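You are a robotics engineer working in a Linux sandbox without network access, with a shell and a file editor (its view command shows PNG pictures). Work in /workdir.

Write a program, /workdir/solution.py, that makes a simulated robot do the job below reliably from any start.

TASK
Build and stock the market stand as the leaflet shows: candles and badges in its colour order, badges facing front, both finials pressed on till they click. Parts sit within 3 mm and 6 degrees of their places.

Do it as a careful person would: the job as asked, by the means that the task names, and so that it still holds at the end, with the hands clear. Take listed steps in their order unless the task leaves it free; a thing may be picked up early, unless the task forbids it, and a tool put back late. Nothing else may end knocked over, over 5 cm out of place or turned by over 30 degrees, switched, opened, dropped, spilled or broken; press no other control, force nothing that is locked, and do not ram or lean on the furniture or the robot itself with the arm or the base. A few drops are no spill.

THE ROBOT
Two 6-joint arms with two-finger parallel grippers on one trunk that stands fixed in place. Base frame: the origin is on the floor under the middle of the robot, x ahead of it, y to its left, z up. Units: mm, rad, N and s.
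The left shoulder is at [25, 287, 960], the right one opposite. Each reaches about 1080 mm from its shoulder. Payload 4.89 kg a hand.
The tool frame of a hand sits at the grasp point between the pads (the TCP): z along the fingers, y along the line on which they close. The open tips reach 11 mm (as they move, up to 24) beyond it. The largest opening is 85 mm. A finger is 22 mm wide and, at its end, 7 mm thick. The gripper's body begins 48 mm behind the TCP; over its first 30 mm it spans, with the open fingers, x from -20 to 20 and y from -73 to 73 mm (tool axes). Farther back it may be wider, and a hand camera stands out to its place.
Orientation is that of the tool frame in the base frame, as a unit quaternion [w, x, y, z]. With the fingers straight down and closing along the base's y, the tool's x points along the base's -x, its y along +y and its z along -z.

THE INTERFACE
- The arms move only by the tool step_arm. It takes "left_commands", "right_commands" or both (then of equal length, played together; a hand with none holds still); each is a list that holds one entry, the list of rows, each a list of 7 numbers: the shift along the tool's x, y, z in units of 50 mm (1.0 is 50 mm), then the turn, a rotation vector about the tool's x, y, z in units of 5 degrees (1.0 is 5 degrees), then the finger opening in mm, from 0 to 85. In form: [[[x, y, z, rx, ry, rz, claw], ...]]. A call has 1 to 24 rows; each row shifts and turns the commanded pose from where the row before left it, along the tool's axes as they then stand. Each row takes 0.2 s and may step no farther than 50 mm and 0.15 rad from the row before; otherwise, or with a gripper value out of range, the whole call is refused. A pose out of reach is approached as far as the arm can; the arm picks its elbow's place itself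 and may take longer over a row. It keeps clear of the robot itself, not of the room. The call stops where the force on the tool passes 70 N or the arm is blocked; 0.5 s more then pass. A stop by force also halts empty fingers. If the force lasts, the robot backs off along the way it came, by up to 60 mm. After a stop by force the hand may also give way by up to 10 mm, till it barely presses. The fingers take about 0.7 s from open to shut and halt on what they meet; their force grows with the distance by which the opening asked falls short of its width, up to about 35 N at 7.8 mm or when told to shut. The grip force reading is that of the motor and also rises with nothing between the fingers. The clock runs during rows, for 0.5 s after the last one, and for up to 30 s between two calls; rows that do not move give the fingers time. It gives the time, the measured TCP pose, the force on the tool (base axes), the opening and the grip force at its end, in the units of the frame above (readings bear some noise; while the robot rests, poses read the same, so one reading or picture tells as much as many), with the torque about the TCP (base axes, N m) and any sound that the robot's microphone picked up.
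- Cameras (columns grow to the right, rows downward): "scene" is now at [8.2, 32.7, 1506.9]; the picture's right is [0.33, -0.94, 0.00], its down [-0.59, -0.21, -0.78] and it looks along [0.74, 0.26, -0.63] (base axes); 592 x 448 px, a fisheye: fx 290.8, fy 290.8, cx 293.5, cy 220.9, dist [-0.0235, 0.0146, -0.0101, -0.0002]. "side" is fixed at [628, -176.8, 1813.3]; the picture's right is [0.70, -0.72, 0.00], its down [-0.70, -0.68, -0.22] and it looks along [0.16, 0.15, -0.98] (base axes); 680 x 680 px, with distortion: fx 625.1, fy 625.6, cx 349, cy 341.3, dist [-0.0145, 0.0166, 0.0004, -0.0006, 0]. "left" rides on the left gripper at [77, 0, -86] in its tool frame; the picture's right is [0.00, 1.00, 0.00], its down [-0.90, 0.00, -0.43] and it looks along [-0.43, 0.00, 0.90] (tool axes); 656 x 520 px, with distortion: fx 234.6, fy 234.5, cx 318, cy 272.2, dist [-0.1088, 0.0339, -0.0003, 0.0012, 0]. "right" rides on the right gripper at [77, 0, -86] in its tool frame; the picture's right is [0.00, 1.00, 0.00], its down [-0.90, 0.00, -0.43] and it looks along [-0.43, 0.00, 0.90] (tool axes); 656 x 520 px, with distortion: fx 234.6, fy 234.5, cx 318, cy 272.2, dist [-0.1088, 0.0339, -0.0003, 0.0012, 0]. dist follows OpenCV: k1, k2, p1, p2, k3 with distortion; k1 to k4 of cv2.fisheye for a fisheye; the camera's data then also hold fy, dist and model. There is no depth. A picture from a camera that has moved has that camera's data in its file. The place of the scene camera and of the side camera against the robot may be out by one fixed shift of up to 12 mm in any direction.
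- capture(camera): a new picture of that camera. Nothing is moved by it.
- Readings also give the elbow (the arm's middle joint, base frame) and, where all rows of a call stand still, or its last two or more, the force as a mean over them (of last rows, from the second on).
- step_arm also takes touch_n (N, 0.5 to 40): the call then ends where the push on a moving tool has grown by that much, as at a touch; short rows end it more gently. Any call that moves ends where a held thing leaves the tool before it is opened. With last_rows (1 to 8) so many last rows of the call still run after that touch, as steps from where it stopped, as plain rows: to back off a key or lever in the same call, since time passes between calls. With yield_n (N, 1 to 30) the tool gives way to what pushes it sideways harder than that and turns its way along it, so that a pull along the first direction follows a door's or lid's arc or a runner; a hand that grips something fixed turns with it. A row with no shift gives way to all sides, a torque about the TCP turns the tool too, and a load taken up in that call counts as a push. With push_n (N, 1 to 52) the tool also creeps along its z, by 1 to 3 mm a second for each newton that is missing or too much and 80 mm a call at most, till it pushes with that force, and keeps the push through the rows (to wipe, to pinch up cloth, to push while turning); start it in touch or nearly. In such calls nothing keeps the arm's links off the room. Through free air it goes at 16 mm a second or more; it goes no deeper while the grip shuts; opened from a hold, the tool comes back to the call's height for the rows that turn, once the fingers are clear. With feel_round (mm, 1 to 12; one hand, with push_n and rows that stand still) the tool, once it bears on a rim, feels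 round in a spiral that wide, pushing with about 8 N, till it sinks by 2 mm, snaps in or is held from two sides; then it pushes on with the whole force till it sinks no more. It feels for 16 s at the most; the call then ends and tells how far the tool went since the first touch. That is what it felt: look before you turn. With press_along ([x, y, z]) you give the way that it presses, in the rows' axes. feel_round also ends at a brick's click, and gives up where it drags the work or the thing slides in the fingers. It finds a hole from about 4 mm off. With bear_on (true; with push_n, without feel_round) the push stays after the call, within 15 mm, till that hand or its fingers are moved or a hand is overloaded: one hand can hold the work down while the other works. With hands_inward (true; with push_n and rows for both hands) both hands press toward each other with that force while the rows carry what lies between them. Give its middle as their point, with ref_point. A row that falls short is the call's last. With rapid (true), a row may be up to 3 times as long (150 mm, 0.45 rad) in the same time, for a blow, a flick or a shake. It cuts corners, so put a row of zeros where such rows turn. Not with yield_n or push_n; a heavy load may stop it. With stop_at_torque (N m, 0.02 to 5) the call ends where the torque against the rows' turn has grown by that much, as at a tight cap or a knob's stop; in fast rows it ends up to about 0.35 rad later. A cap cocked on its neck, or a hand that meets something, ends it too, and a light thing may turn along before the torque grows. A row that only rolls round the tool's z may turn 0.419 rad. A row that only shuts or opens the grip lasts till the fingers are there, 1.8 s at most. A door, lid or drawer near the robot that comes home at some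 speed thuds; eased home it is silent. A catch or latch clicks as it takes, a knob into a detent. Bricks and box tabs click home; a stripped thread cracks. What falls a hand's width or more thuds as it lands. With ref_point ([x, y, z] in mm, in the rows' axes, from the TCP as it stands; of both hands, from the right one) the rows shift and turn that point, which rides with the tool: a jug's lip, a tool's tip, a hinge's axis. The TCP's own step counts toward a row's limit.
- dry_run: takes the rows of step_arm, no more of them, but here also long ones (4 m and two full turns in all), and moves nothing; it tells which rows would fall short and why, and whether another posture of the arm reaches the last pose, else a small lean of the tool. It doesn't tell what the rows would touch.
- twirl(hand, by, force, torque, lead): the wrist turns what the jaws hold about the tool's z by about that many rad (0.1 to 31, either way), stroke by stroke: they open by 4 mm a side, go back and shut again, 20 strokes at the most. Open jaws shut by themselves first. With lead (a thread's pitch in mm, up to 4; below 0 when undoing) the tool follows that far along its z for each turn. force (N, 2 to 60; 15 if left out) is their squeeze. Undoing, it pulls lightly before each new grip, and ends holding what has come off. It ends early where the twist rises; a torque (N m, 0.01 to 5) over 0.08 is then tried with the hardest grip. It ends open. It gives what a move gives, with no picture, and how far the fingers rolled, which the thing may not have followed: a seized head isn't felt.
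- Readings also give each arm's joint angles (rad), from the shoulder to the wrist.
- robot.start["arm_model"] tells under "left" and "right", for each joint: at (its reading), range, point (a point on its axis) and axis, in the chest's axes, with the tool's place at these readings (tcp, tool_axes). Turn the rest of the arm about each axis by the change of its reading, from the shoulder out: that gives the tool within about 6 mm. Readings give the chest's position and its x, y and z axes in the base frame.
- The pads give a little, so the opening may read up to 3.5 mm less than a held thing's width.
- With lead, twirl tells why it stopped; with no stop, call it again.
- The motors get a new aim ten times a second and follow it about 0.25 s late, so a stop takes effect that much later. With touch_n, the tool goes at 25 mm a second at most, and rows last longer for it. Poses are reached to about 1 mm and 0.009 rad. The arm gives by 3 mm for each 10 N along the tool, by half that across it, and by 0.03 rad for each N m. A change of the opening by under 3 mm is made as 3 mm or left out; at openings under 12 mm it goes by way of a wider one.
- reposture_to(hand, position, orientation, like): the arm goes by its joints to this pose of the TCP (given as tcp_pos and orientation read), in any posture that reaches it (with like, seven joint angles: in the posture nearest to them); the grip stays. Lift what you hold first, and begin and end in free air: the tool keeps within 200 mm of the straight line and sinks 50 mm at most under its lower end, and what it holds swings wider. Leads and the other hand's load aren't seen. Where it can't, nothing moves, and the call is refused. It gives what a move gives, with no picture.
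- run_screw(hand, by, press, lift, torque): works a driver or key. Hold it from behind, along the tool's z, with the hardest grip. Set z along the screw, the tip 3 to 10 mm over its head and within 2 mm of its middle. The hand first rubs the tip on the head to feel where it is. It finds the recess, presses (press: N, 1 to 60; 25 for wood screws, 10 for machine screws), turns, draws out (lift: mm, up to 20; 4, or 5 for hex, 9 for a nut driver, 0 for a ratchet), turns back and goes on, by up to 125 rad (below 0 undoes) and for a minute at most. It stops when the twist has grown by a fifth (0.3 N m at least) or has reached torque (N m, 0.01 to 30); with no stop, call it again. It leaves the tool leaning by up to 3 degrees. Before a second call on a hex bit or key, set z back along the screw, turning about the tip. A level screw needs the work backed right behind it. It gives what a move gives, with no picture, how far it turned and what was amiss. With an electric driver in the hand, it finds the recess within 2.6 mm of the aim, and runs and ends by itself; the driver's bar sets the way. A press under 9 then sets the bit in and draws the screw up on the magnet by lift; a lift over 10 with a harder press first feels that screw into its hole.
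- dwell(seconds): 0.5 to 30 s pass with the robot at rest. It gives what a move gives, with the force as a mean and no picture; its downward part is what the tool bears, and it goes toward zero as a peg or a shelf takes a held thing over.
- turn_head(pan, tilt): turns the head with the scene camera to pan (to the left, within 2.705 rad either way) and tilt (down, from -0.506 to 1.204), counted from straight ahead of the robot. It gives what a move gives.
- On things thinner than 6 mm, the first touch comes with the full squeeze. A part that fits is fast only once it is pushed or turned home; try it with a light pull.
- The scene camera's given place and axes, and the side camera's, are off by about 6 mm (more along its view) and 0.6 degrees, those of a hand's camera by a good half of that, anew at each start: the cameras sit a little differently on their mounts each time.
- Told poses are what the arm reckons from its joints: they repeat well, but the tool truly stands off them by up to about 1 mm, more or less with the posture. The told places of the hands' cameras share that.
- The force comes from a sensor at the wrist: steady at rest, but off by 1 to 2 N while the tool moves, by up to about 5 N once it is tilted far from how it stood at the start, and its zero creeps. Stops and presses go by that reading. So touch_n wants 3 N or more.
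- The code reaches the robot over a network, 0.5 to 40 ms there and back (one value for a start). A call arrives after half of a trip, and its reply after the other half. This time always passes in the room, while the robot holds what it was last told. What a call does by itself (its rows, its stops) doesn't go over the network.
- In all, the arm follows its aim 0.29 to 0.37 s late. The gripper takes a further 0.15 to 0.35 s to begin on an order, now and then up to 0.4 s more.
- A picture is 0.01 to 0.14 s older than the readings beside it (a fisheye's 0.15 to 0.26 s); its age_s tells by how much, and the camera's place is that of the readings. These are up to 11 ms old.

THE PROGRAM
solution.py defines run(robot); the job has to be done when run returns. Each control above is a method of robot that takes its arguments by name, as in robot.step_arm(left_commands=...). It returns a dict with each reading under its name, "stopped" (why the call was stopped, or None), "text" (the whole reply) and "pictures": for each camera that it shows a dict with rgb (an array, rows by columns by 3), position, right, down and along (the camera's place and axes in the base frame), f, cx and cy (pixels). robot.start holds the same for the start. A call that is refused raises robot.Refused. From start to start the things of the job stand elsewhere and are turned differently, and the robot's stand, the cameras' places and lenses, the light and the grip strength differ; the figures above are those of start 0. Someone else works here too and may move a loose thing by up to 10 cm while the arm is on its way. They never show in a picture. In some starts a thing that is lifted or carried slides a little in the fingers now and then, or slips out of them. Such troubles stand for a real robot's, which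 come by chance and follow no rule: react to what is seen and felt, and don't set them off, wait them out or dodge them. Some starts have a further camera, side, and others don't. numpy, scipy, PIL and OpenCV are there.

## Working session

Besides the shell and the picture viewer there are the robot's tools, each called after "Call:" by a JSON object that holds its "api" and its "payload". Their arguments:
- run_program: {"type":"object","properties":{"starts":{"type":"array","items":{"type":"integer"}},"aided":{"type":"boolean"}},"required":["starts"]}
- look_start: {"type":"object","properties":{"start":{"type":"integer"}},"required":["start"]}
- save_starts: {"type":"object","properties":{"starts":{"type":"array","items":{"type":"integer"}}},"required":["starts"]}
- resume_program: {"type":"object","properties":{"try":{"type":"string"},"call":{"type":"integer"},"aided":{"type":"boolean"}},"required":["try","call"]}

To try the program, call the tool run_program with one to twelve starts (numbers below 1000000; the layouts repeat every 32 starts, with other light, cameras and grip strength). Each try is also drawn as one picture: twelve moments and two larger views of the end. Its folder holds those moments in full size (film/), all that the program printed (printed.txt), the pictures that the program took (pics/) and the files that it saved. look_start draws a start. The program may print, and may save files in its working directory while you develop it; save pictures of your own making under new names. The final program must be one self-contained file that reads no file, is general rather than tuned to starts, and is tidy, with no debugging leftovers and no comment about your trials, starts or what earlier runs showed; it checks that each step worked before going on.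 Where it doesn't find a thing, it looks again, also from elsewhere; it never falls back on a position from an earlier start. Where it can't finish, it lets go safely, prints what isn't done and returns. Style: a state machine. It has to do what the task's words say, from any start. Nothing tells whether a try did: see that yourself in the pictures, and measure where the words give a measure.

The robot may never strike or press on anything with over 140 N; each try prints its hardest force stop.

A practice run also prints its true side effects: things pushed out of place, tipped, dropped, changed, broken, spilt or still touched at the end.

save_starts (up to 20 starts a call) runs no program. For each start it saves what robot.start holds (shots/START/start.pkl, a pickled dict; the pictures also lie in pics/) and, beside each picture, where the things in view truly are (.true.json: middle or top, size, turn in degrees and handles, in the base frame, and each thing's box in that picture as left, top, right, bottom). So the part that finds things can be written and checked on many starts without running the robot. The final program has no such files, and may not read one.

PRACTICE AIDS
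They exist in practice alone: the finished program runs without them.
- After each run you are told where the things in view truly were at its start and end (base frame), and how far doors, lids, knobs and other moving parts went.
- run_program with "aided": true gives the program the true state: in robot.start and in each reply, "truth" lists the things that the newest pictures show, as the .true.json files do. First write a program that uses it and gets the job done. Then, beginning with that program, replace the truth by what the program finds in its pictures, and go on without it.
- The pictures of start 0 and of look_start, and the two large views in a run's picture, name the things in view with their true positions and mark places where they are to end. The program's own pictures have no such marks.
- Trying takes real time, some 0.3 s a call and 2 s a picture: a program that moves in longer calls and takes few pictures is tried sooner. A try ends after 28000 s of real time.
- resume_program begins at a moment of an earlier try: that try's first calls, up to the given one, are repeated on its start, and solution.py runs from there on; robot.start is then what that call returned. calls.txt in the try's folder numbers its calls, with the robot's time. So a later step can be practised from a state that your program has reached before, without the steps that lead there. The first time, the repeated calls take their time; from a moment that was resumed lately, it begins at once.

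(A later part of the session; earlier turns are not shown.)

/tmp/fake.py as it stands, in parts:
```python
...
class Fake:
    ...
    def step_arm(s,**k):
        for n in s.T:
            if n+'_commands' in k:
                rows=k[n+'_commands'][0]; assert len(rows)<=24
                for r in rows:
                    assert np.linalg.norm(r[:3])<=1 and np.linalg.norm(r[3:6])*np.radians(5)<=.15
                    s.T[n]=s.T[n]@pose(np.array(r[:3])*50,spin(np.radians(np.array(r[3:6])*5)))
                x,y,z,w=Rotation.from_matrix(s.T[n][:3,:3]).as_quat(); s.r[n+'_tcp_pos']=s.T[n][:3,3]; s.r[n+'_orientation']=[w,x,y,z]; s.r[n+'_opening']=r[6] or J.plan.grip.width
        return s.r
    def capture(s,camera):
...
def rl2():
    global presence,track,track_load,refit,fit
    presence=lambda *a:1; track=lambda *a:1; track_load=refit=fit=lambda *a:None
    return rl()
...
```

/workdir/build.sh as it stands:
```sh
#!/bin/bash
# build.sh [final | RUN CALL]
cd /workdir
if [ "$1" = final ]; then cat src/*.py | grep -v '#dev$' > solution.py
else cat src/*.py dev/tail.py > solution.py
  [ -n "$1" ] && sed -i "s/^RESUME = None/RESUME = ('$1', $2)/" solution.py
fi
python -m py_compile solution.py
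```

```bash
cd /workdir && cat src/e_arm.py src/f_plan.py
```

```text
# ---------------------------------------------------------------------------
# The arms
# ---------------------------------------------------------------------------

DOWN = turn(EY, 180)            # the tool with its fingers down and its camera on the robot's side
ARM_LENGTH = 817.0              # upper arm and forearm
WRIST_LINK, TOOL_LENGTH = 100.0, 242.0
MAX_STRETCH = ARM_LENGTH - 9.0
MAX_ROLL, MAX_LEAN = 168.0, 95.0
STIFFNESS = 3.3                 # N for each mm that the arm gives
PAD_MIDDLE = np.array([0, 0, 12.0])
WRIST_BOX = np.array([[0, 0, 0, 55, 55, 55]], float)


class Trouble(Exception):
    """A step did not work out."""


def tool_pose(position, yaw=0.0, tilt=0.0, cant=0.0):
    """Tilt swings the fingers away from the camera's side; cant swings them along the closing line."""
    return pose(position) @ turn(EZ, yaw) @ turn((cant, -tilt, 0), 1) @ DOWN


def tool_angles(T):
    upright = T @ DOWN
    swing = unit(np.cross(EZ, upright[:3, 2])) * lean_of(upright)
    yaw = yaw_of(turn(swing, -1) @ upright)
    cant, pitch, _ = carry(turn(EZ, -yaw), swing)
    return np.array([yaw, -pitch, cant])


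def way_out(T):
    """The way along which the open fingers leave a part at the tool pose T: as nearly up as may be."""
    up = EZ - T[2, 1] * T[:3, 1]
    return unit(up) if np.linalg.norm(up) > 0.7 else -T[:3, 2]


class Hand:
    """One arm with its gripper and camera."""

    def __init__(self, robot, name):
        self.robot, self.name = robot, name
        self.sign = 1.0 if name == "left" else -1.0
        start, model = robot.start, robot.start["arm_model"][name]
        points = np.array(model["point"], float)
        self.shoulder = points[0] + start["chest position"]
        self.offset = float((points[5] - points[0]) @ np.array(model["axis"][1]))
        u, _, vt = np.linalg.svd(np.array(model["tool_axes"], float).T)
        self.told_mount = inverse(pose(start[name + "_tcp_pos"], u @ vt)) @ camera_pose(start["pictures"][name])
        self.mount, self.gain = self.told_mount.copy(), np.ones(3, np.float32)
        self.claw, self.load, self.skew, self.sounds = 85.0, None, np.eye(4), ""
        self.note(start)
        self.free_force = self.force        # the last reading with nothing touched

    def note(self, reply):
        w, x, y, z = reply[self.name + "_orientation"]
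        self.tool = pose(reply[self.name + "_tcp_pos"], Rotation.from_quat([x, y, z, w]).as_matrix()) @ self.skew
        self.force = np.array(reply[self.name + "_force"], float)
        self.opening = float(reply[self.name + "_opening"])
        self.stopped = reply.get("stopped")
        self.sounds += reply.get("heard") or ""

    def posture(self, T):
        """Stretch of the arm, roll of the last joint, and the places of the wrist's joints, for tool poses."""
        x, z = T[..., :3, 0], T[..., :3, 2]
        wrist = T[..., :3, 3] - TOOL_LENGTH * z
        dx, dy = wrist[..., 0] - self.shoulder[0], wrist[..., 1] - self.shoulder[1]
        heading = np.arctan2(dy, dx) - np.arcsin(np.clip(self.offset / np.hypot(dx, dy), -1, 1))
        across = np.stack([-np.sin(heading), np.cos(heading), 0 * heading], -1)
        link = unit(np.cross(z, across))
        knuckle = wrist - WRIST_LINK * link
        forearm_end = knuckle - self.offset * across
        roll = np.degrees(np.arctan2((np.cross(link, x) * z).sum(-1), -(link * x).sum(-1)))
        return np.linalg.norm(forearm_end - self.shoulder, axis=-1), roll, (knuckle, forearm_end)

    def strain(self, T):
        """How awkward tool poses are for the arm; endless where it cannot reach them."""
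        stretch, roll, (knuckle, forearm_end) = self.posture(T)
        lean = np.degrees(np.arccos(np.clip(-T[..., 2, 2], -1, 1)))
        sideways = np.abs((unit(knuckle - forearm_end) * T[..., :3, 2]).sum(-1))
        cost = (np.maximum(stretch - 750, 0) / 45) ** 2 + (np.maximum(np.abs(roll) - 135, 0) / 25) ** 2
        cost = cost + (roll / 250) ** 2 + (np.maximum(lean - 48, 0) / 12) ** 2
        fits = (stretch <= MAX_STRETCH) & (np.abs(roll) <= MAX_ROLL) & (lean <= MAX_LEAN) & (sideways < 0.88)
        return np.where(fits, cost, np.inf)

    def within_reach(self, T):
        """The pose, drawn level toward the shoulder as far as is needed to reach it."""
        for _ in range(8):
            excess = self.posture(T)[0] - MAX_STRETCH
            if excess <= 0:
                break
            T = pose(unit((self.shoulder - T[:3, 3]) * (1, 1, 0)) * (excess + 1.0)) @ T
        return T

    def solids(self, T, opening):
        wrist = [(pose(point), WRIST_BOX) for point in self.posture(T)[2]]
        return [(T, np.vstack([finger_boxes(opening), HAND_BODY]))] + wrist

    def line(self, A, B, step=45.0):
        """Poses from A to B, turning the way round that the last joint allows."""
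        first, last = tool_angles(A), tool_angles(B)
        wanted = self.posture(B)[1] - self.posture(A)[1]
        change = last - first
        change[0] -= 360 * np.round((change[0] - wanted) / 360)
        count = int(max(1, np.ceil(distance(A, B) / step), np.ceil(np.abs(change).sum() / 8.0)))
        poses = [tool_pose(A[:3, 3] + s * (B[:3, 3] - A[:3, 3]), *(first + s * change))
                 for s in np.arange(1, count + 1) / count]
        return [self.within_reach(T) for T in poses[:-1]] + [B]

    def follow(self, poses, **options):
        """Go through the poses; False where the move was stopped."""
        rows, last = [], self.tool
        for T in poses:
            twist = twist_between(last, T)
            count = int(max(1, np.ceil(np.linalg.norm(twist[:3]) / 49), np.ceil(np.linalg.norm(twist[3:]) / 0.145)))
            for i in range(count):
                along = spin(twist[3:] * i / count).T @ twist[:3]
                rows.append([*along / count / 50, *np.degrees(twist[3:]) / count / 5])
            last = T
        for chunk in np.array_split(np.array(rows), -(-len(rows) // 24)):
            self.send(chunk, **options)
            if self.stopped:
                return False
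        return True

    def send(self, rows, **options):
        commands = [[[float(v) for v in row] + [float(self.claw)] for row in rows]]
        self.note(self.robot.step_arm(**{self.name + "_commands": commands}, **options))
        if self.load and (self.opening < 1.0 or "left the tool" in (self.stopped or "")):
            self.let_go()
            raise Trouble("the part slipped out of the fingers")

    def go(self, T, step=45.0, **options):
        return self.follow(self.line(self.tool, T, step), **options)

    def glide(self, offset, step=45.0, **options):
        """Shift the tool without turning it."""
        count = int(np.ceil(max(np.linalg.norm(offset), 0.1) / step))
        return self.follow([pose(np.array(offset) * (i + 1) / count) @ self.tool for i in range(count)], **options)

    def rise(self, height, step=45.0, **options):
        return self.glide((self.within_reach(shift(z=height) @ self.tool) - self.tool)[:3, 3], step, **options)

    def press(self, force, **options):
        """Push straight down."""
        self.send(np.zeros((3, 6)), push_n=force, press_along=[float(v) for v in -self.tool[2, :3]], **options)

    def grip(self, opening):
        self.claw = opening
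        self.send(np.zeros((1, 6)))

    def take(self, thing, held):
        """From now on the thing rides with the tool, at the pose held, and slides about the pads if at all."""
        closing = np.abs(held[1, :3])
        thing.lay(held, np.r_[1.5 - 1.1 * closing, 0.4 + 1.6 * closing])
        self.load, thing.holder, thing.home = thing, self, held
        thing.pivot = carry(inverse(held), PAD_MIDDLE)

    def let_go(self):
        self.load.lay(self.load.world())
        self.load = None

    def look(self):
        return View(self, self.robot.capture(camera=self.name)["pictures"][self.name], self.opening)

    def trust(self, view):
        """Take the tool to be where a fitted view, just taken, has it."""
        self.skew = inverse(view.told_tool) @ view.tool
        self.tool = view.tool


# ---------------------------------------------------------------------------
# Planning: clearance, grips and routes
# ---------------------------------------------------------------------------

FAR = 30.0                      # wider gaps count as this wide
TILTS = (-20, -10, 0, 8, 16, 24, 32, 40, 48)
PAD_WIDTH = 22.0
SAG = 30.0                      # how far a part may slide down in the fingers unseen


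def box_set(solids):
    """Middles, axes and half sizes, in the base frame, of all the boxes of some solids."""
    return (np.vstack([carry(T, boxes[:, :3]) for T, boxes in solids]),
            np.vstack([np.broadcast_to(T[:3, :3].T, (len(boxes), 3, 3)) for T, boxes in solids]),
            np.vstack([boxes[:, 3:] for _, boxes in solids]))


def obstacles_of(things, table=True):
    return box_set([TABLE] * table + [thing.solid() for thing in things])


def gaps(solids, obstacles):
    """For each box of the obstacles, the gap to the nearest box of the solids; below 0 where they overlap."""
    (middle_a, axes_a, half_a), (middle_b, axes_b, half_b) = box_set(solids), obstacles
    apart = middle_b[None] - middle_a[:, None]
    outside = np.maximum(np.abs(np.einsum("jkl,ijl->ijk", axes_b, apart)) - half_b, 0)
    i, j = np.nonzero(np.linalg.norm(outside, axis=2) - np.linalg.norm(half_a, axis=1)[:, None] < FAR)
    crossed = np.cross(axes_a[i][:, :, None], axes_b[j][:, None]).reshape(-1, 9, 3)
    ways = unit(np.concatenate([axes_a[i], axes_b[j], crossed + 1e-6 * EZ], 1))
    room = (np.abs(ways @ apart[i, j, :, None]) - np.abs(ways @ axes_a[i].transpose(0, 2, 1)) @ half_a[i, :, None]
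            - np.abs(ways @ axes_b[j].transpose(0, 2, 1)) @ half_b[j, :, None])
    result = np.full(len(middle_b), FAR)
    np.minimum.at(result, j, room.max((1, 2), initial=-np.inf))
    return result


class Grip:
    """The tool's pose in a part's axes, the width between the pads, and what speaks against it."""

    def __init__(self, T, width, cost, slack):
        self.pose, self.width, self.opening, self.cost = T, width, width + slack, cost

    def squared(self, held):
        """A part's pose in the tool once the pads have squared and centred it."""
        swing = pose(axes=spin(np.cross(held[:3, :3] @ self.pose[:3, 1], EY)))
        square = pose(PAD_MIDDLE) @ swing @ pose(-PAD_MIDDLE) @ held
        return shift(y=-(square @ self.pose)[1, 3]) @ square


class Handling:
    """How a kind of part is held and seated.

    A hold is a pose in the part's axes, at the lowest height of the finger tips, with the height
    over it where the pads should bear, and a cost. The part looks the same after each of its
    turns. It may land on ledges at some heights over its seat; the first is the rim, on which
    it rests squarely when shifted by beside. The hand is clear of it once it has risen by clear.
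    """

    def __init__(self, kind, holds, width, turns, ledges, beside, clear, slack=9.0, tilts=TILTS):
        self.kind, self.ledges, self.beside, self.clear = kind, ledges, beside, clear
        self.turns = np.array([turn(EZ, 360.0 * i / turns) for i in range(turns)])
        self.grips, body = [], box_set([(np.eye(4), SHAPES[kind].boxes)])
        for (hold, bearing, cost), tilt, flip in itertools.product(holds, tilts, (0, 180) if turns == 1 else (0,)):
            T = hold @ turn(EZ, flip) @ self.over_hold(width, bearing, tilt)
            if gaps([(T, HAND_BODY)], body).min() > 3:
                self.grips.append(Grip(T, width, cost + ((tilt - 8) / (24 if tilt > 8 else 18)) ** 2, slack))

    @staticmethod
    def over_hold(width, bearing, tilt):
        """The tool's pose over a hold, with the pads' lowest corner level with it and their middle over it."""
        t, tip = np.radians(max(abs(tilt), 0.01)), finger_reach(width)
        behind = bearing * np.tan(t)
        ahead = min(bearing / np.tan(t), PAD_WIDTH / np.cos(t) - behind)
        along = (behind - ahead) / 2 - tip * np.sin(t) + PAD_WIDTH / 2 * np.cos(t)
        return tool_pose((np.sign(tilt) * along, 0, tip * np.cos(t) + PAD_WIDTH / 2 * np.sin(t)), 0, tilt)

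    def grips_at(self, T):
        """The grips on a part at the pose T: the usual ones where it stands upright, else pinches from above."""
        if lean_of(T) < 6:
            return self.grips
        grips, up, body = [], T[2, :3], box_set([(np.eye(4), SHAPES[self.kind].boxes)])
        for point, axis, width, bearings, cost in PINCHES[self.kind]:
            over = unit(up - (up @ axis) * axis)
            hold = pose(point, np.c_[np.cross(axis, over), axis, over])
            for bearing, tilt, flip in itertools.product(bearings, range(-72, 49, 8), (0, 180) if abs(up @ axis) < 0.7 else ()):
                tool = hold @ shift(z=-bearing) @ turn(EZ, flip) @ self.over_hold(width, bearing, tilt)
                if gaps([(tool, np.vstack([finger_boxes(width + 2), HAND_BODY]))], body).min() > 0.3:
                    grips.append(Grip(tool, width, cost + 4 / bearing + (tilt / 60) ** 2, 12.0))
        return grips

    def strains(self, hand, T, grip):
        """The tool's poses for a grip on each turn of a part at T, and their strain there and on the way up."""
        tools = T @ self.turns @ grip
        return tools, np.maximum(hand.strain(tools), hand.strain(shift(z=self.clear) @ tools))


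def holds_along(floor, bearing):
    return [(shift(x, 0, floor), bearing, (x / 45) ** 2) for x in (0, -25, 25, -50, 50, -75, 75)]


HANDLING = {handling.kind: handling for handling in (
    Handling("base", [(shift(x, 0, 14.5) @ turn(EZ, 90), 2.5, 0) for x in (-140, 140)], 20, 1, (), None, 25,
             slack=3.0, tilts=(0,)),
    Handling("side", [(shift(10, 0, 42), 15, 0), (shift(30, 0, 56), 15, 0.8), (shift(-24, 0, 22), 15, 1.2)],
             9, 1, (12,), (0, 5.5), 66),
    Handling("candle shelf", holds_along(1.5, 6), 54, 2, (16,), (5, 0), 35),
    Handling("badge shelf", holds_along(1.5, 6), 54, 2, (16,), (5, 0), 35),
    Handling("badge", [(shift(0, -2, 21), 9, 0)], 6, 1, (9,), (0, 3.5), 45),
    Handling("candle", [(shift(z=55), 12, 0)], 22, 24, (48,), (0, 4.5), 60),
    Handling("post", [(shift(z=60), 13, 0), (shift(z=68), 9, 0.5)], 14, 24, (11,), (0, 4.5), 72),
    Handling("sign", holds_along(14, 11), 16, 2, (46, 37), (0, 4.5), 58),
    Handling("finial", [(shift(z=2.5), 5.5, 0)], 20, 24, (9,), None, 30),
)}


# Where a fallen part can be pinched: point, closing line, width, heights of the point over the finger tips, cost.
PINCHES = {
    "side": [((10, 0, 57), EY, 9, (15,), 0), ((30, 0, 71), EY, 9, (15, 8), 0), ((-30, 0, 42), EY, 9, (15,), 0.5),
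             ((30, 0, 70), EX, 60, (3, 8), 0), ((30, 0, 93), EX, 26, (3, 6), 1), ((-30, 0, 57), EX, 26, (3, 6), 2)],
    "candle shelf": [((x, 0, 6), EY, 54, (4.5, 2.5), abs(x) / 45) for x in (0, -40, 40)],
    "badge shelf": [((x, 0, 6), EY, 54, (4.5, 2.5), abs(x) / 45) for x in (0, -40, 40)],
    "badge": [((0, -2, 30), EY, 6, (8,), 0), ((0, -3, 28.5), EX, 26, (1.5,), 0), ((0, 0, 40), EX, 36, (1, 3), 4)],
    "candle": [((0, 0, z), EY, 22, (9, 5), 0) for z in (68, 62)],
    "post": [((0, 0, z), EY, 14, (5.5, 3.5), 0) for z in (72, 55)],
    "sign": [((x, 0, 22), EY, 16, (10, 5), abs(x) / 45) for x in (0, -40, 40)]
            + [((x, 0, 18), EZ, 36, (6.5,), abs(x) / 45) for x in (0, -40, 40)],
    "finial": [],
}


def crowding(hand, tool, opening, obstacles):
    """A cost for what stands near the hand at a pose; endless where it would touch."""
    gap = gaps(hand.solids(tool, opening), obstacles)
    return ((np.maximum(8 - gap, 0) / 5) ** 2).sum() if gap.min() > 0.5 else np.inf


def roomiest(hand, tools, costs, opening, obstacles):
    """The cost and the index of the best of some tool poses, with their crowding counted in."""
    best = (np.inf, 0)
    for i in np.argsort(costs):
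        if costs[i] >= best[0]:
            break
        best = min(best, (costs[i] + crowding(hand, tools[i], opening, obstacles), i))
    return best


class Plan:
    """Which hand takes a part with which grip, and with which of its turns it takes and seats it."""

    def __init__(self, cost, part, hand, grip, pick_turn=np.eye(4), seat_turn=np.eye(4)):
        self.cost, self.part, self.hand, self.grip = cost, part, hand, grip
        self.pick_turn, self.seat_turn, self.clear = pick_turn, seat_turn, HANDLING[part.kind].clear


def plan_move(part, start, seat, hands, things):
    """The best plan that brings a part from the pose start to the pose seat, or None."""
    handling, options, best = HANDLING[part.kind], [], None
    grips = handling.grips_at(start)
    poses = np.array([grip.pose for grip in grips]).reshape(-1, 1, 4, 4)
    for hand in hands:
        ends = [handling.strains(hand, T, poses) for T in (start, seat)]
        least = np.array([grip.cost for grip in grips]) + sum(strains.min(1) for _, strains in ends)
        options += [(least[i], hand, grips[i], [(tools[i], strains[i]) for tools, strains in ends])
                    for i in np.nonzero(np.isfinite(least))[0]]
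    obstacles = obstacles_of([thing for thing in things if thing is not part])
    for least, hand, grip, ends in sorted(options, key=lambda option: option[0]):
        if least >= (best.cost if best else np.inf):
            break
        cost_a, a = roomiest(hand, *ends[0], grip.opening, obstacles)
        cost_b, b = roomiest(hand, *ends[1], grip.opening, obstacles) if cost_a < np.inf else (np.inf, 0)
        if grip.cost + cost_a + cost_b < (best.cost if best else np.inf):
            best = Plan(grip.cost + cost_a + cost_b, part, hand, grip, handling.turns[a], handling.turns[b])
    return best


def resting_poses(part, stances, near, things, room_at):
    """Poses for laying a part on the free table in one of the stances, the nearest places first."""
    spots = level_grid((660, 900), (-500, 501), 40.0, TABLE_Z).reshape(-1, 3)
    obstacles, taken = obstacles_of([thing for thing in things if thing is not part], table=False), []
    for spot in spots[np.argsort(np.linalg.norm(spots - near, axis=1))]:
        if room_at(spot) < 40 or any(np.linalg.norm(spot - other) < 100 for other in taken):
            continue
        for stance in stances:
            corners = carry(stance, part.shape.corners)
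            T = pose(spot - (*carry(stance, part.shape.middle)[:2], corners[:, 2].min())) @ stance
            if room_at(carry(T, part.shape.corners)).min() > 15 and gaps([(T, part.shape.boxes)], obstacles).min() > 25:
                taken.append(spot)
                yield T


def plan_turn_over(part, seat, hands, things, room_at):
    """A plan and a goal for laying a fallen part down afresh, so that it can be taken to its seat; or None."""
    lying = {"side": (turn(EX, 90), turn(EX, -90)), "badge": (turn(EX, -90),), "candle": (turn(EY, 90),),
             "post": (turn(EY, 90),)}.get(part.kind, (np.eye(4),))
    stances = [turn(EZ, yaw) @ stance for yaw in range(0, 360, 30) for stance in lying]
    for goal in itertools.islice(resting_poses(part, stances, (720, 0, TABLE_Z), things, room_at), 90):
        plan = plan_move(part, part.world(), goal, hands, things)
        if plan and plan_move(part, goal, seat, hands, things):
            return plan, goal
    return None


def plan_press(part, hands, things):
    """The hand and the pose with which the shut fingers rest on top of a part."""
    boxes = part.shape.boxes
    top = max(boxes[:, :3] + boxes[:, 3:] * EZ, key=lambda point: point[2])
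    yaws, tilts = np.array(list(itertools.product(range(-180, 180, 15), range(0, 40, 5)))).T
    tools = np.array([tool_pose(carry(part.world(), top), yaw, tilt) @ shift(z=-finger_reach(0))
                      for yaw, tilt in zip(yaws, tilts)])
    obstacles = obstacles_of([thing for thing in things if thing is not part])
    options = [(*roomiest(hand, tools, hand.strain(shift(z=12) @ tools) + (tilts / 6) ** 2, 0, obstacles), hand)
               for hand in hands]
    cost, i, hand = min(options, key=lambda option: option[0])
    if cost == np.inf:
        raise Trouble("no hand reaches the top of the part")
    return hand, tools[i]


def effort(bases, demands, hands, things):
    """For each of some poses of the base, what it costs to bring the demanded parts to their places on it."""
    total = np.zeros(len(bases))
    for part, place in demands:
        handling, least = HANDLING[part.kind], np.full(len(bases), 8.0)
        obstacles = obstacles_of([thing for thing in things if thing is not part])
        for hand, grip in itertools.product(hands, handling.grips):
            pick = roomiest(hand, *handling.strains(hand, part.world(), grip.pose), grip.opening, obstacles)[0]
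            if np.isfinite(pick):
                seat = handling.strains(hand, (bases @ place)[:, None], grip.pose)[1].min(1)
                least = np.minimum(least, grip.cost + pick + seat)
        total += least + least ** 2 / 3
    return total


def slide_path(A, B):
    """Poses of a thing that slides on the table from A to B."""
    change = (yaw_of(B) - yaw_of(A) + 180) % 360 - 180
    steps = np.linspace(0, 1, 2 + int(distance(A, B) / 10 + abs(change) / 3))
    return np.array([pose(s * (B[:3, 3] - A[:3, 3])) @ A @ turn(EZ, s * change) for s in steps])


def wrench_on(path, end):
    """How hard the table's friction twists the grip at x = end along a slide, as a share of the most it can."""
    spread = 140.0              # of the friction round the middle of the base
    x, y, _, _, _, yaw = np.array([twist_between(A, B) for A, B in zip(path, path[1:])]).T
    twist = np.abs(spread ** 2 * yaw - end * y) / np.sqrt(x ** 2 + y ** 2 + (spread * yaw) ** 2 + 1e-9)
    return twist.max() / np.hypot(spread, end)


def plan_slide(base, demands, hands, things, room_at):
    """A plan and a goal for drawing the base to where the work is easiest; None where it is best left."""
    here, handling = base.world(), HANDLING["base"]
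    rim = np.c_[base.shape.rows[:, :3], np.ones(len(base.shape.rows))][::3]

    def room(poses):
        return room_at((poses @ rim.T).transpose(0, 2, 1)).min(1)

    moves = np.array(list(itertools.product(range(-240, 41, 20), range(-140, 141, 20), range(-120, 121, 10))), float)
    goals = np.array([shift(x, y) @ here @ turn(EZ, yaw) for x, y, yaw in moves])
    moves, goals = moves[room(goals) > 6], goals[room(goals) > 6]
    efforts = effort(np.r_[[here], goals], demands, hands, things)
    best, least = None, efforts[0]
    costs = (efforts[1:] + np.maximum(24 - room(goals), 0) / 12
             + 4.0 + np.hypot(*moves[:, :2].T) / 120 + np.abs(moves[:, 2]) / 50)
    obstacles = obstacles_of([thing for thing in things if base not in thing.lineage()])
    for i in np.argsort(costs):
        if costs[i] >= least:
            break
        path = slide_path(here, goals[i])
        squeeze = (np.maximum(4 - room(path).min(), 0) / 8) ** 2
        wrench = {end: 5 * wrench_on(path, 140 * end) ** 4 for end in (-1, 1)}
        for hand, grip in itertools.product(hands, handling.grips):
            cost = grip.cost + costs[i] + squeeze + wrench[np.sign(grip.pose[0, 3])]
            cost += handling.strains(hand, path[:, None], grip.pose)[1].max()
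            if cost < least:
                cost += max(crowding(hand, T @ grip.pose, grip.opening, obstacles) for T in path[::2])
                if cost < least:
                    best, least = (Plan(cost, base, hand, grip), goals[i]), cost
    return best


def is_clear(hand, T, obstacles):
    """Whether the hand and its load keep well clear of the obstacles with the tool at T."""
    load = [(shift(z=-sag) @ T @ hand.load.pose, hand.load.shape.boxes) for sag in (0, SAG - 17) if hand.load]
    return gaps(hand.solids(T, max(hand.opening, hand.claw)) + load, obstacles).min() > 16


def route(hand, goal, things):
    """Poses up, across and down to the goal, as low as keeps the hand and its load well clear."""
    obstacles = obstacles_of([thing for thing in things if thing is not hand.load])
    for z in np.arange(max(hand.tool[2, 3], goal[2, 3]), 1200, 15):
        up, over = hand.within_reach(at_height(hand.tool, z)), hand.within_reach(at_height(goal, z))
        if all(is_clear(hand, T, obstacles) for T in [over, up] + hand.line(up, over, 15)):
            return up, over, goal
    raise Trouble("there is no free way for the hand")


def is_at(part, T):
    return distance(T, part.world()) < 3 and min(angle(T @ other, part.world()) for other in HANDLING[part.kind].turns) < 9


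def top_of(things):
    return max(carry(thing.world(), thing.shape.corners)[:, 2].max() for thing in things)


def likeliest_spot(misses):
    """Where to try a part next, as an offset from where its seat seems to be, after it missed at these.

    The camera is less sure along its line of sight, which is x, than across it.
    """
    spots = level_grid((-4, 4.1), (-4, 4.1), 0.25, 0.0)[..., :2]
    far = (spots ** 2 * (0.65, 1.3)).sum(-1)
    belief = np.exp(-far / 1.3) + 0.08 * np.exp(-far / 6.0)
    for miss in misses:
        belief *= 1 - 0.9 * np.exp(-(((spots - miss) ** 2).sum(-1) / 0.5) ** 2)
    return spots.reshape(-1, 2)[cv2.GaussianBlur(belief, (0, 0), 2.0).argmax()]
```

```bash
cd /workdir && ./build.sh && time python /tmp/fake.py 2>&1 | tail -60
```

```text
[0 0s p0] find base 0.79 [799.4 -78.8 740. ] -158.6 0.0 0.96
[0 0s p0] find tray 0.71 [ 833.3 -362.4  740. ] -93.7 0.0 0.58
[0 0s p0] find leaflet 1.0 [1081.7 -138.3  739.8] -78.3 0.1 0.98
[0 0s p0] calibrate [798.9 -79.6 740. ] -158.61 [0.98, 0.64, 0.96, 0.52, 0.98, 0.58, 0.95, 0.56, 0.97, 1.0]
[0 0s p0] badge ['purple', 'blue', 'green', 'orange'] 0.27
[0 0s p0] candle ['purple', 'red', 'yellow', 'green'] 0.33
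[0 0s p0] finial 1.0 [-31.9  28.   16. ]
[0 0s p0] finial 1.0 [-89.1  44.3  16. ]
[0 0s p0] calibrate [798.6 -79.6 740. ] -158.59 [0.98, 0.96, 0.96, 0.95, 1.0, 1.0, 0.73, 0.98, 0.98, 0.98]
[0 0s p0] find candle shelf 0.83 [805.9 322.1 756.6] -0.7 0.4 0.99
[0 0s p0] find badge shelf 1.0 [804.9 231.9 756.8] -0.7 0.1 0.96
[0 0s p0] find sign 1.0 [804.3 156.7 755.7] -0.7 0.2 1.0
[0 0s p0] leads 0.32 0.29 ['blue', 'orange', 'purple', 'green'] ['yellow', 'purple', 'green', 'red']
The leaflet shows the badges blue, orange, purple, green and the candles yellow, purple, green, red.
[0 0s p0] slide to [ 758.6 -119.6  740. ] -159 left 13.2
[0 0s p0] grasp 20.0 [0. 0. 0.] [-0.  0. -0.]
[0 0s p0] slid None [0. 0. 0.] 20.0 [0. 0. 0.]
[0 0s p0] again base [ 758.6 -119.6  740. ] -158.6 [0. 0. 0. 0. 0. 0.] 1 0.01
[0 0s p0] == brown side right [ 0. 16.  0.] 1.7 base
[0 0s p0] grasp 9.0 [0. 0. 0.] [-0.  0. -0.]
[0 0s p0] sight part [0. 0. 0. 0. 0. 0.] (5, 70) root [0. 0. 0.] 1
[0 0s p0] sink 8 [-0.   5.5  5.5]  [0. 0. 0.]
[0 0s p0] sight part [0. 0. 0. 0. 0. 0.] (5, 70) root [0. 0. 0.] 1
[0 0s p0] sink 9 [-0.   0.  -6.5]  [0. 0. 0.]
[0 0s p0] verify [0. 0. 0. 0. 0. 0.] (0, 72) 1
[0 0s p0] on top right [15.  5.  0.] [-0.  0. -5.] [0. 0. 0.]
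brown side: the part does not sit right
[0 0s p0] TROUBLE press_down the part does not sit right
[0 0s p0] again base [ 758.6 -119.6  740. ] -158.6 [0. 0. 0. 0. 0. 0.] 1 0.01
[0 0s p0] search [875.  -73.9 798. ] 1 (0, 311)
brown side: the part is not to be seen
[0 0s p0] TROUBLE search the part is not to be seen
[0 0s p0] again base [ 758.6 -119.6  740. ] -158.6 [0. 0. 0. 0. 0. 0.] 1 0.01
[0 0s p0] search [875.  -73.9 798. ] 1 (0, 311)
brown side: the part is not to be seen
[0 0s p0] TROUBLE search the part is not to be seen
[0 0s p0] again base [ 758.6 -119.6  740. ] -158.6 [0. 0. 0. 0. 0. 0.] 1 0.0
[0 0s p0] search [875.  -73.9 798. ] 1 (0, 311)
brown side: the part is not to be seen
[0 0s p0] TROUBLE search the part is not to be seen
[0 0s p0] again base [ 758.6 -119.6  740. ] -158.6 [0. 0. 0. 0. 0. 0.] 1 0.01
[0 0s p0] search [875.  -73.9 798. ] 1 (0, 311)
brown side: the part is not to be seen
[0 0s p0] TROUBLE search the part is not to be seen
[0 0s p0] again base [ 758.6 -119.6  740. ] -158.6 [0. 0. 0. 0. 0. 0.] 1 0.01
[0 0s p0] search [875.  -73.9 798. ] 1 (0, 311)
brown side: the part is not to be seen
[0 0s p0] TROUBLE search the part is not to be seen
Not done: brown side, brown side, pink candle shelf, teal badge shelf, blue badge, orange badge, purple badge, green badge, yellow candle, purple candle, green candle, red candle, amber post, amber post, cream sign, red finial, red finial
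real	0m29.730s
user	0m33.806s
sys	0m0.679s
```

```bash
cd /workdir && sed -i 's/global presence,track,track_load,refit,fit/global presence,track,track_load,refit,fit,agreement/; s/presence=lambda \*a:1; track=/agreement=presence=lambda *a:1; track=/' /tmp/fake.py && sed -i "s/        return s.r\$/        s.r['heard']='snap'; return s.r/" /tmp/fake.py && time python /tmp/fake.py 2>&1 | grep -v 'sight\|sink\|verify\|grasp' | tail -40
```

```text
[0 0s p0] find base 0.79 [799.4 -78.8 740. ] -158.6 0.0 0.96
[0 0s p0] find tray 0.71 [ 833.3 -362.4  740. ] -93.7 0.0 0.58
[0 0s p0] find leaflet 1.0 [1081.7 -138.3  739.8] -78.3 0.1 0.98
[0 0s p0] calibrate [798.9 -79.6 740. ] -158.61 [0.98, 0.64, 0.96, 0.52, 0.98, 0.58, 0.95, 0.56, 0.97, 1.0]
[0 0s p0] badge ['purple', 'blue', 'green', 'orange'] 0.27
[0 0s p0] candle ['purple', 'red', 'yellow', 'green'] 0.33
[0 0s p0] finial 1.0 [-31.9  28.   16. ]
[0 0s p0] finial 1.0 [-89.1  44.3  16. ]
[0 0s p0] calibrate [798.6 -79.6 740. ] -158.59 [0.98, 0.96, 0.96, 0.95, 1.0, 1.0, 0.73, 0.98, 0.98, 0.98]
[0 0s p0] find candle shelf 0.83 [805.9 322.1 756.6] -0.7 0.4 0.99
[0 0s p0] find badge shelf 1.0 [804.9 231.9 756.8] -0.7 0.1 0.96
[0 0s p0] find sign 1.0 [804.3 156.7 755.7] -0.7 0.2 1.0
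[0 0s p0] leads 0.32 0.29 ['blue', 'orange', 'purple', 'green'] ['yellow', 'purple', 'green', 'red']
The leaflet shows the badges blue, orange, purple, green and the candles yellow, purple, green, red.
[0 0s p0] slide to [ 758.6 -119.6  740. ] -159 left 13.2
[0 0s p0] slid None [0. 0. 0.] 20.0 [0. 0. 0.]
[0 0s p0] again base [ 758.6 -119.6  740. ] -158.6 [0. 0. 0. 0. 0. 0.] 1 1
[0 0s p0] == brown side right [ 0. 16.  0.] 1.7 base
[0 0s p0] == brown side right [0. 8. 0.] 0.1 base
[0 0s p0] == pink candle shelf left [0. 8. 0.] 0.0 base
[0 0s p0] == teal badge shelf left [ 0. 16.  0.] 0.6 base
[0 0s p0] == blue badge right [180.   8.   0.] 0.6 base
[0 0s p0] == orange badge right [180.   8.   0.] 0.7 base
[0 0s p0] == purple badge right [180.   8.   0.] 0.6 base
[0 0s p0] == green badge right [180.   8.   0.] 0.6 base
[0 0s p0] == yellow candle right [0. 8. 0.] 0.1 base
[0 0s p0] == purple candle right [0. 8. 0.] 0.1 base
[0 0s p0] == green candle right [0. 8. 0.] 0.1 base
[0 0s p0] == red candle right [0. 8. 0.] 0.1 base
[0 0s p0] == amber post right [ 0. 16.  0.] 0.1 base
[0 0s p0] == amber post right [ 0. 16.  0.] 0.1 base
[0 0s p0] == cream sign right [ 0. 24.  0.] 0.5 base
[0 0s p0] == red finial right [0. 8. 0.] 1.2 base
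[0 0s p0] == red finial right [0. 8. 0.] 1.1 base
[0 0s p0] inspect [(1.0, 1), (1.0, 1), (1.0, 1), (1.0, 1), (1.0, 1), (1.0, 1), (1.0, 1), (1.0, 1), (1.0, 1), (1.0, 1), (1.0, 1), (1.0, 1), (1.0, 1), (1.0, 1), (1.0, 1), (1.0, 1), (1.0, 1)]
The stand is built and stocked.
real	0m14.722s
user	0m17.368s
sys	0m0.286s
```

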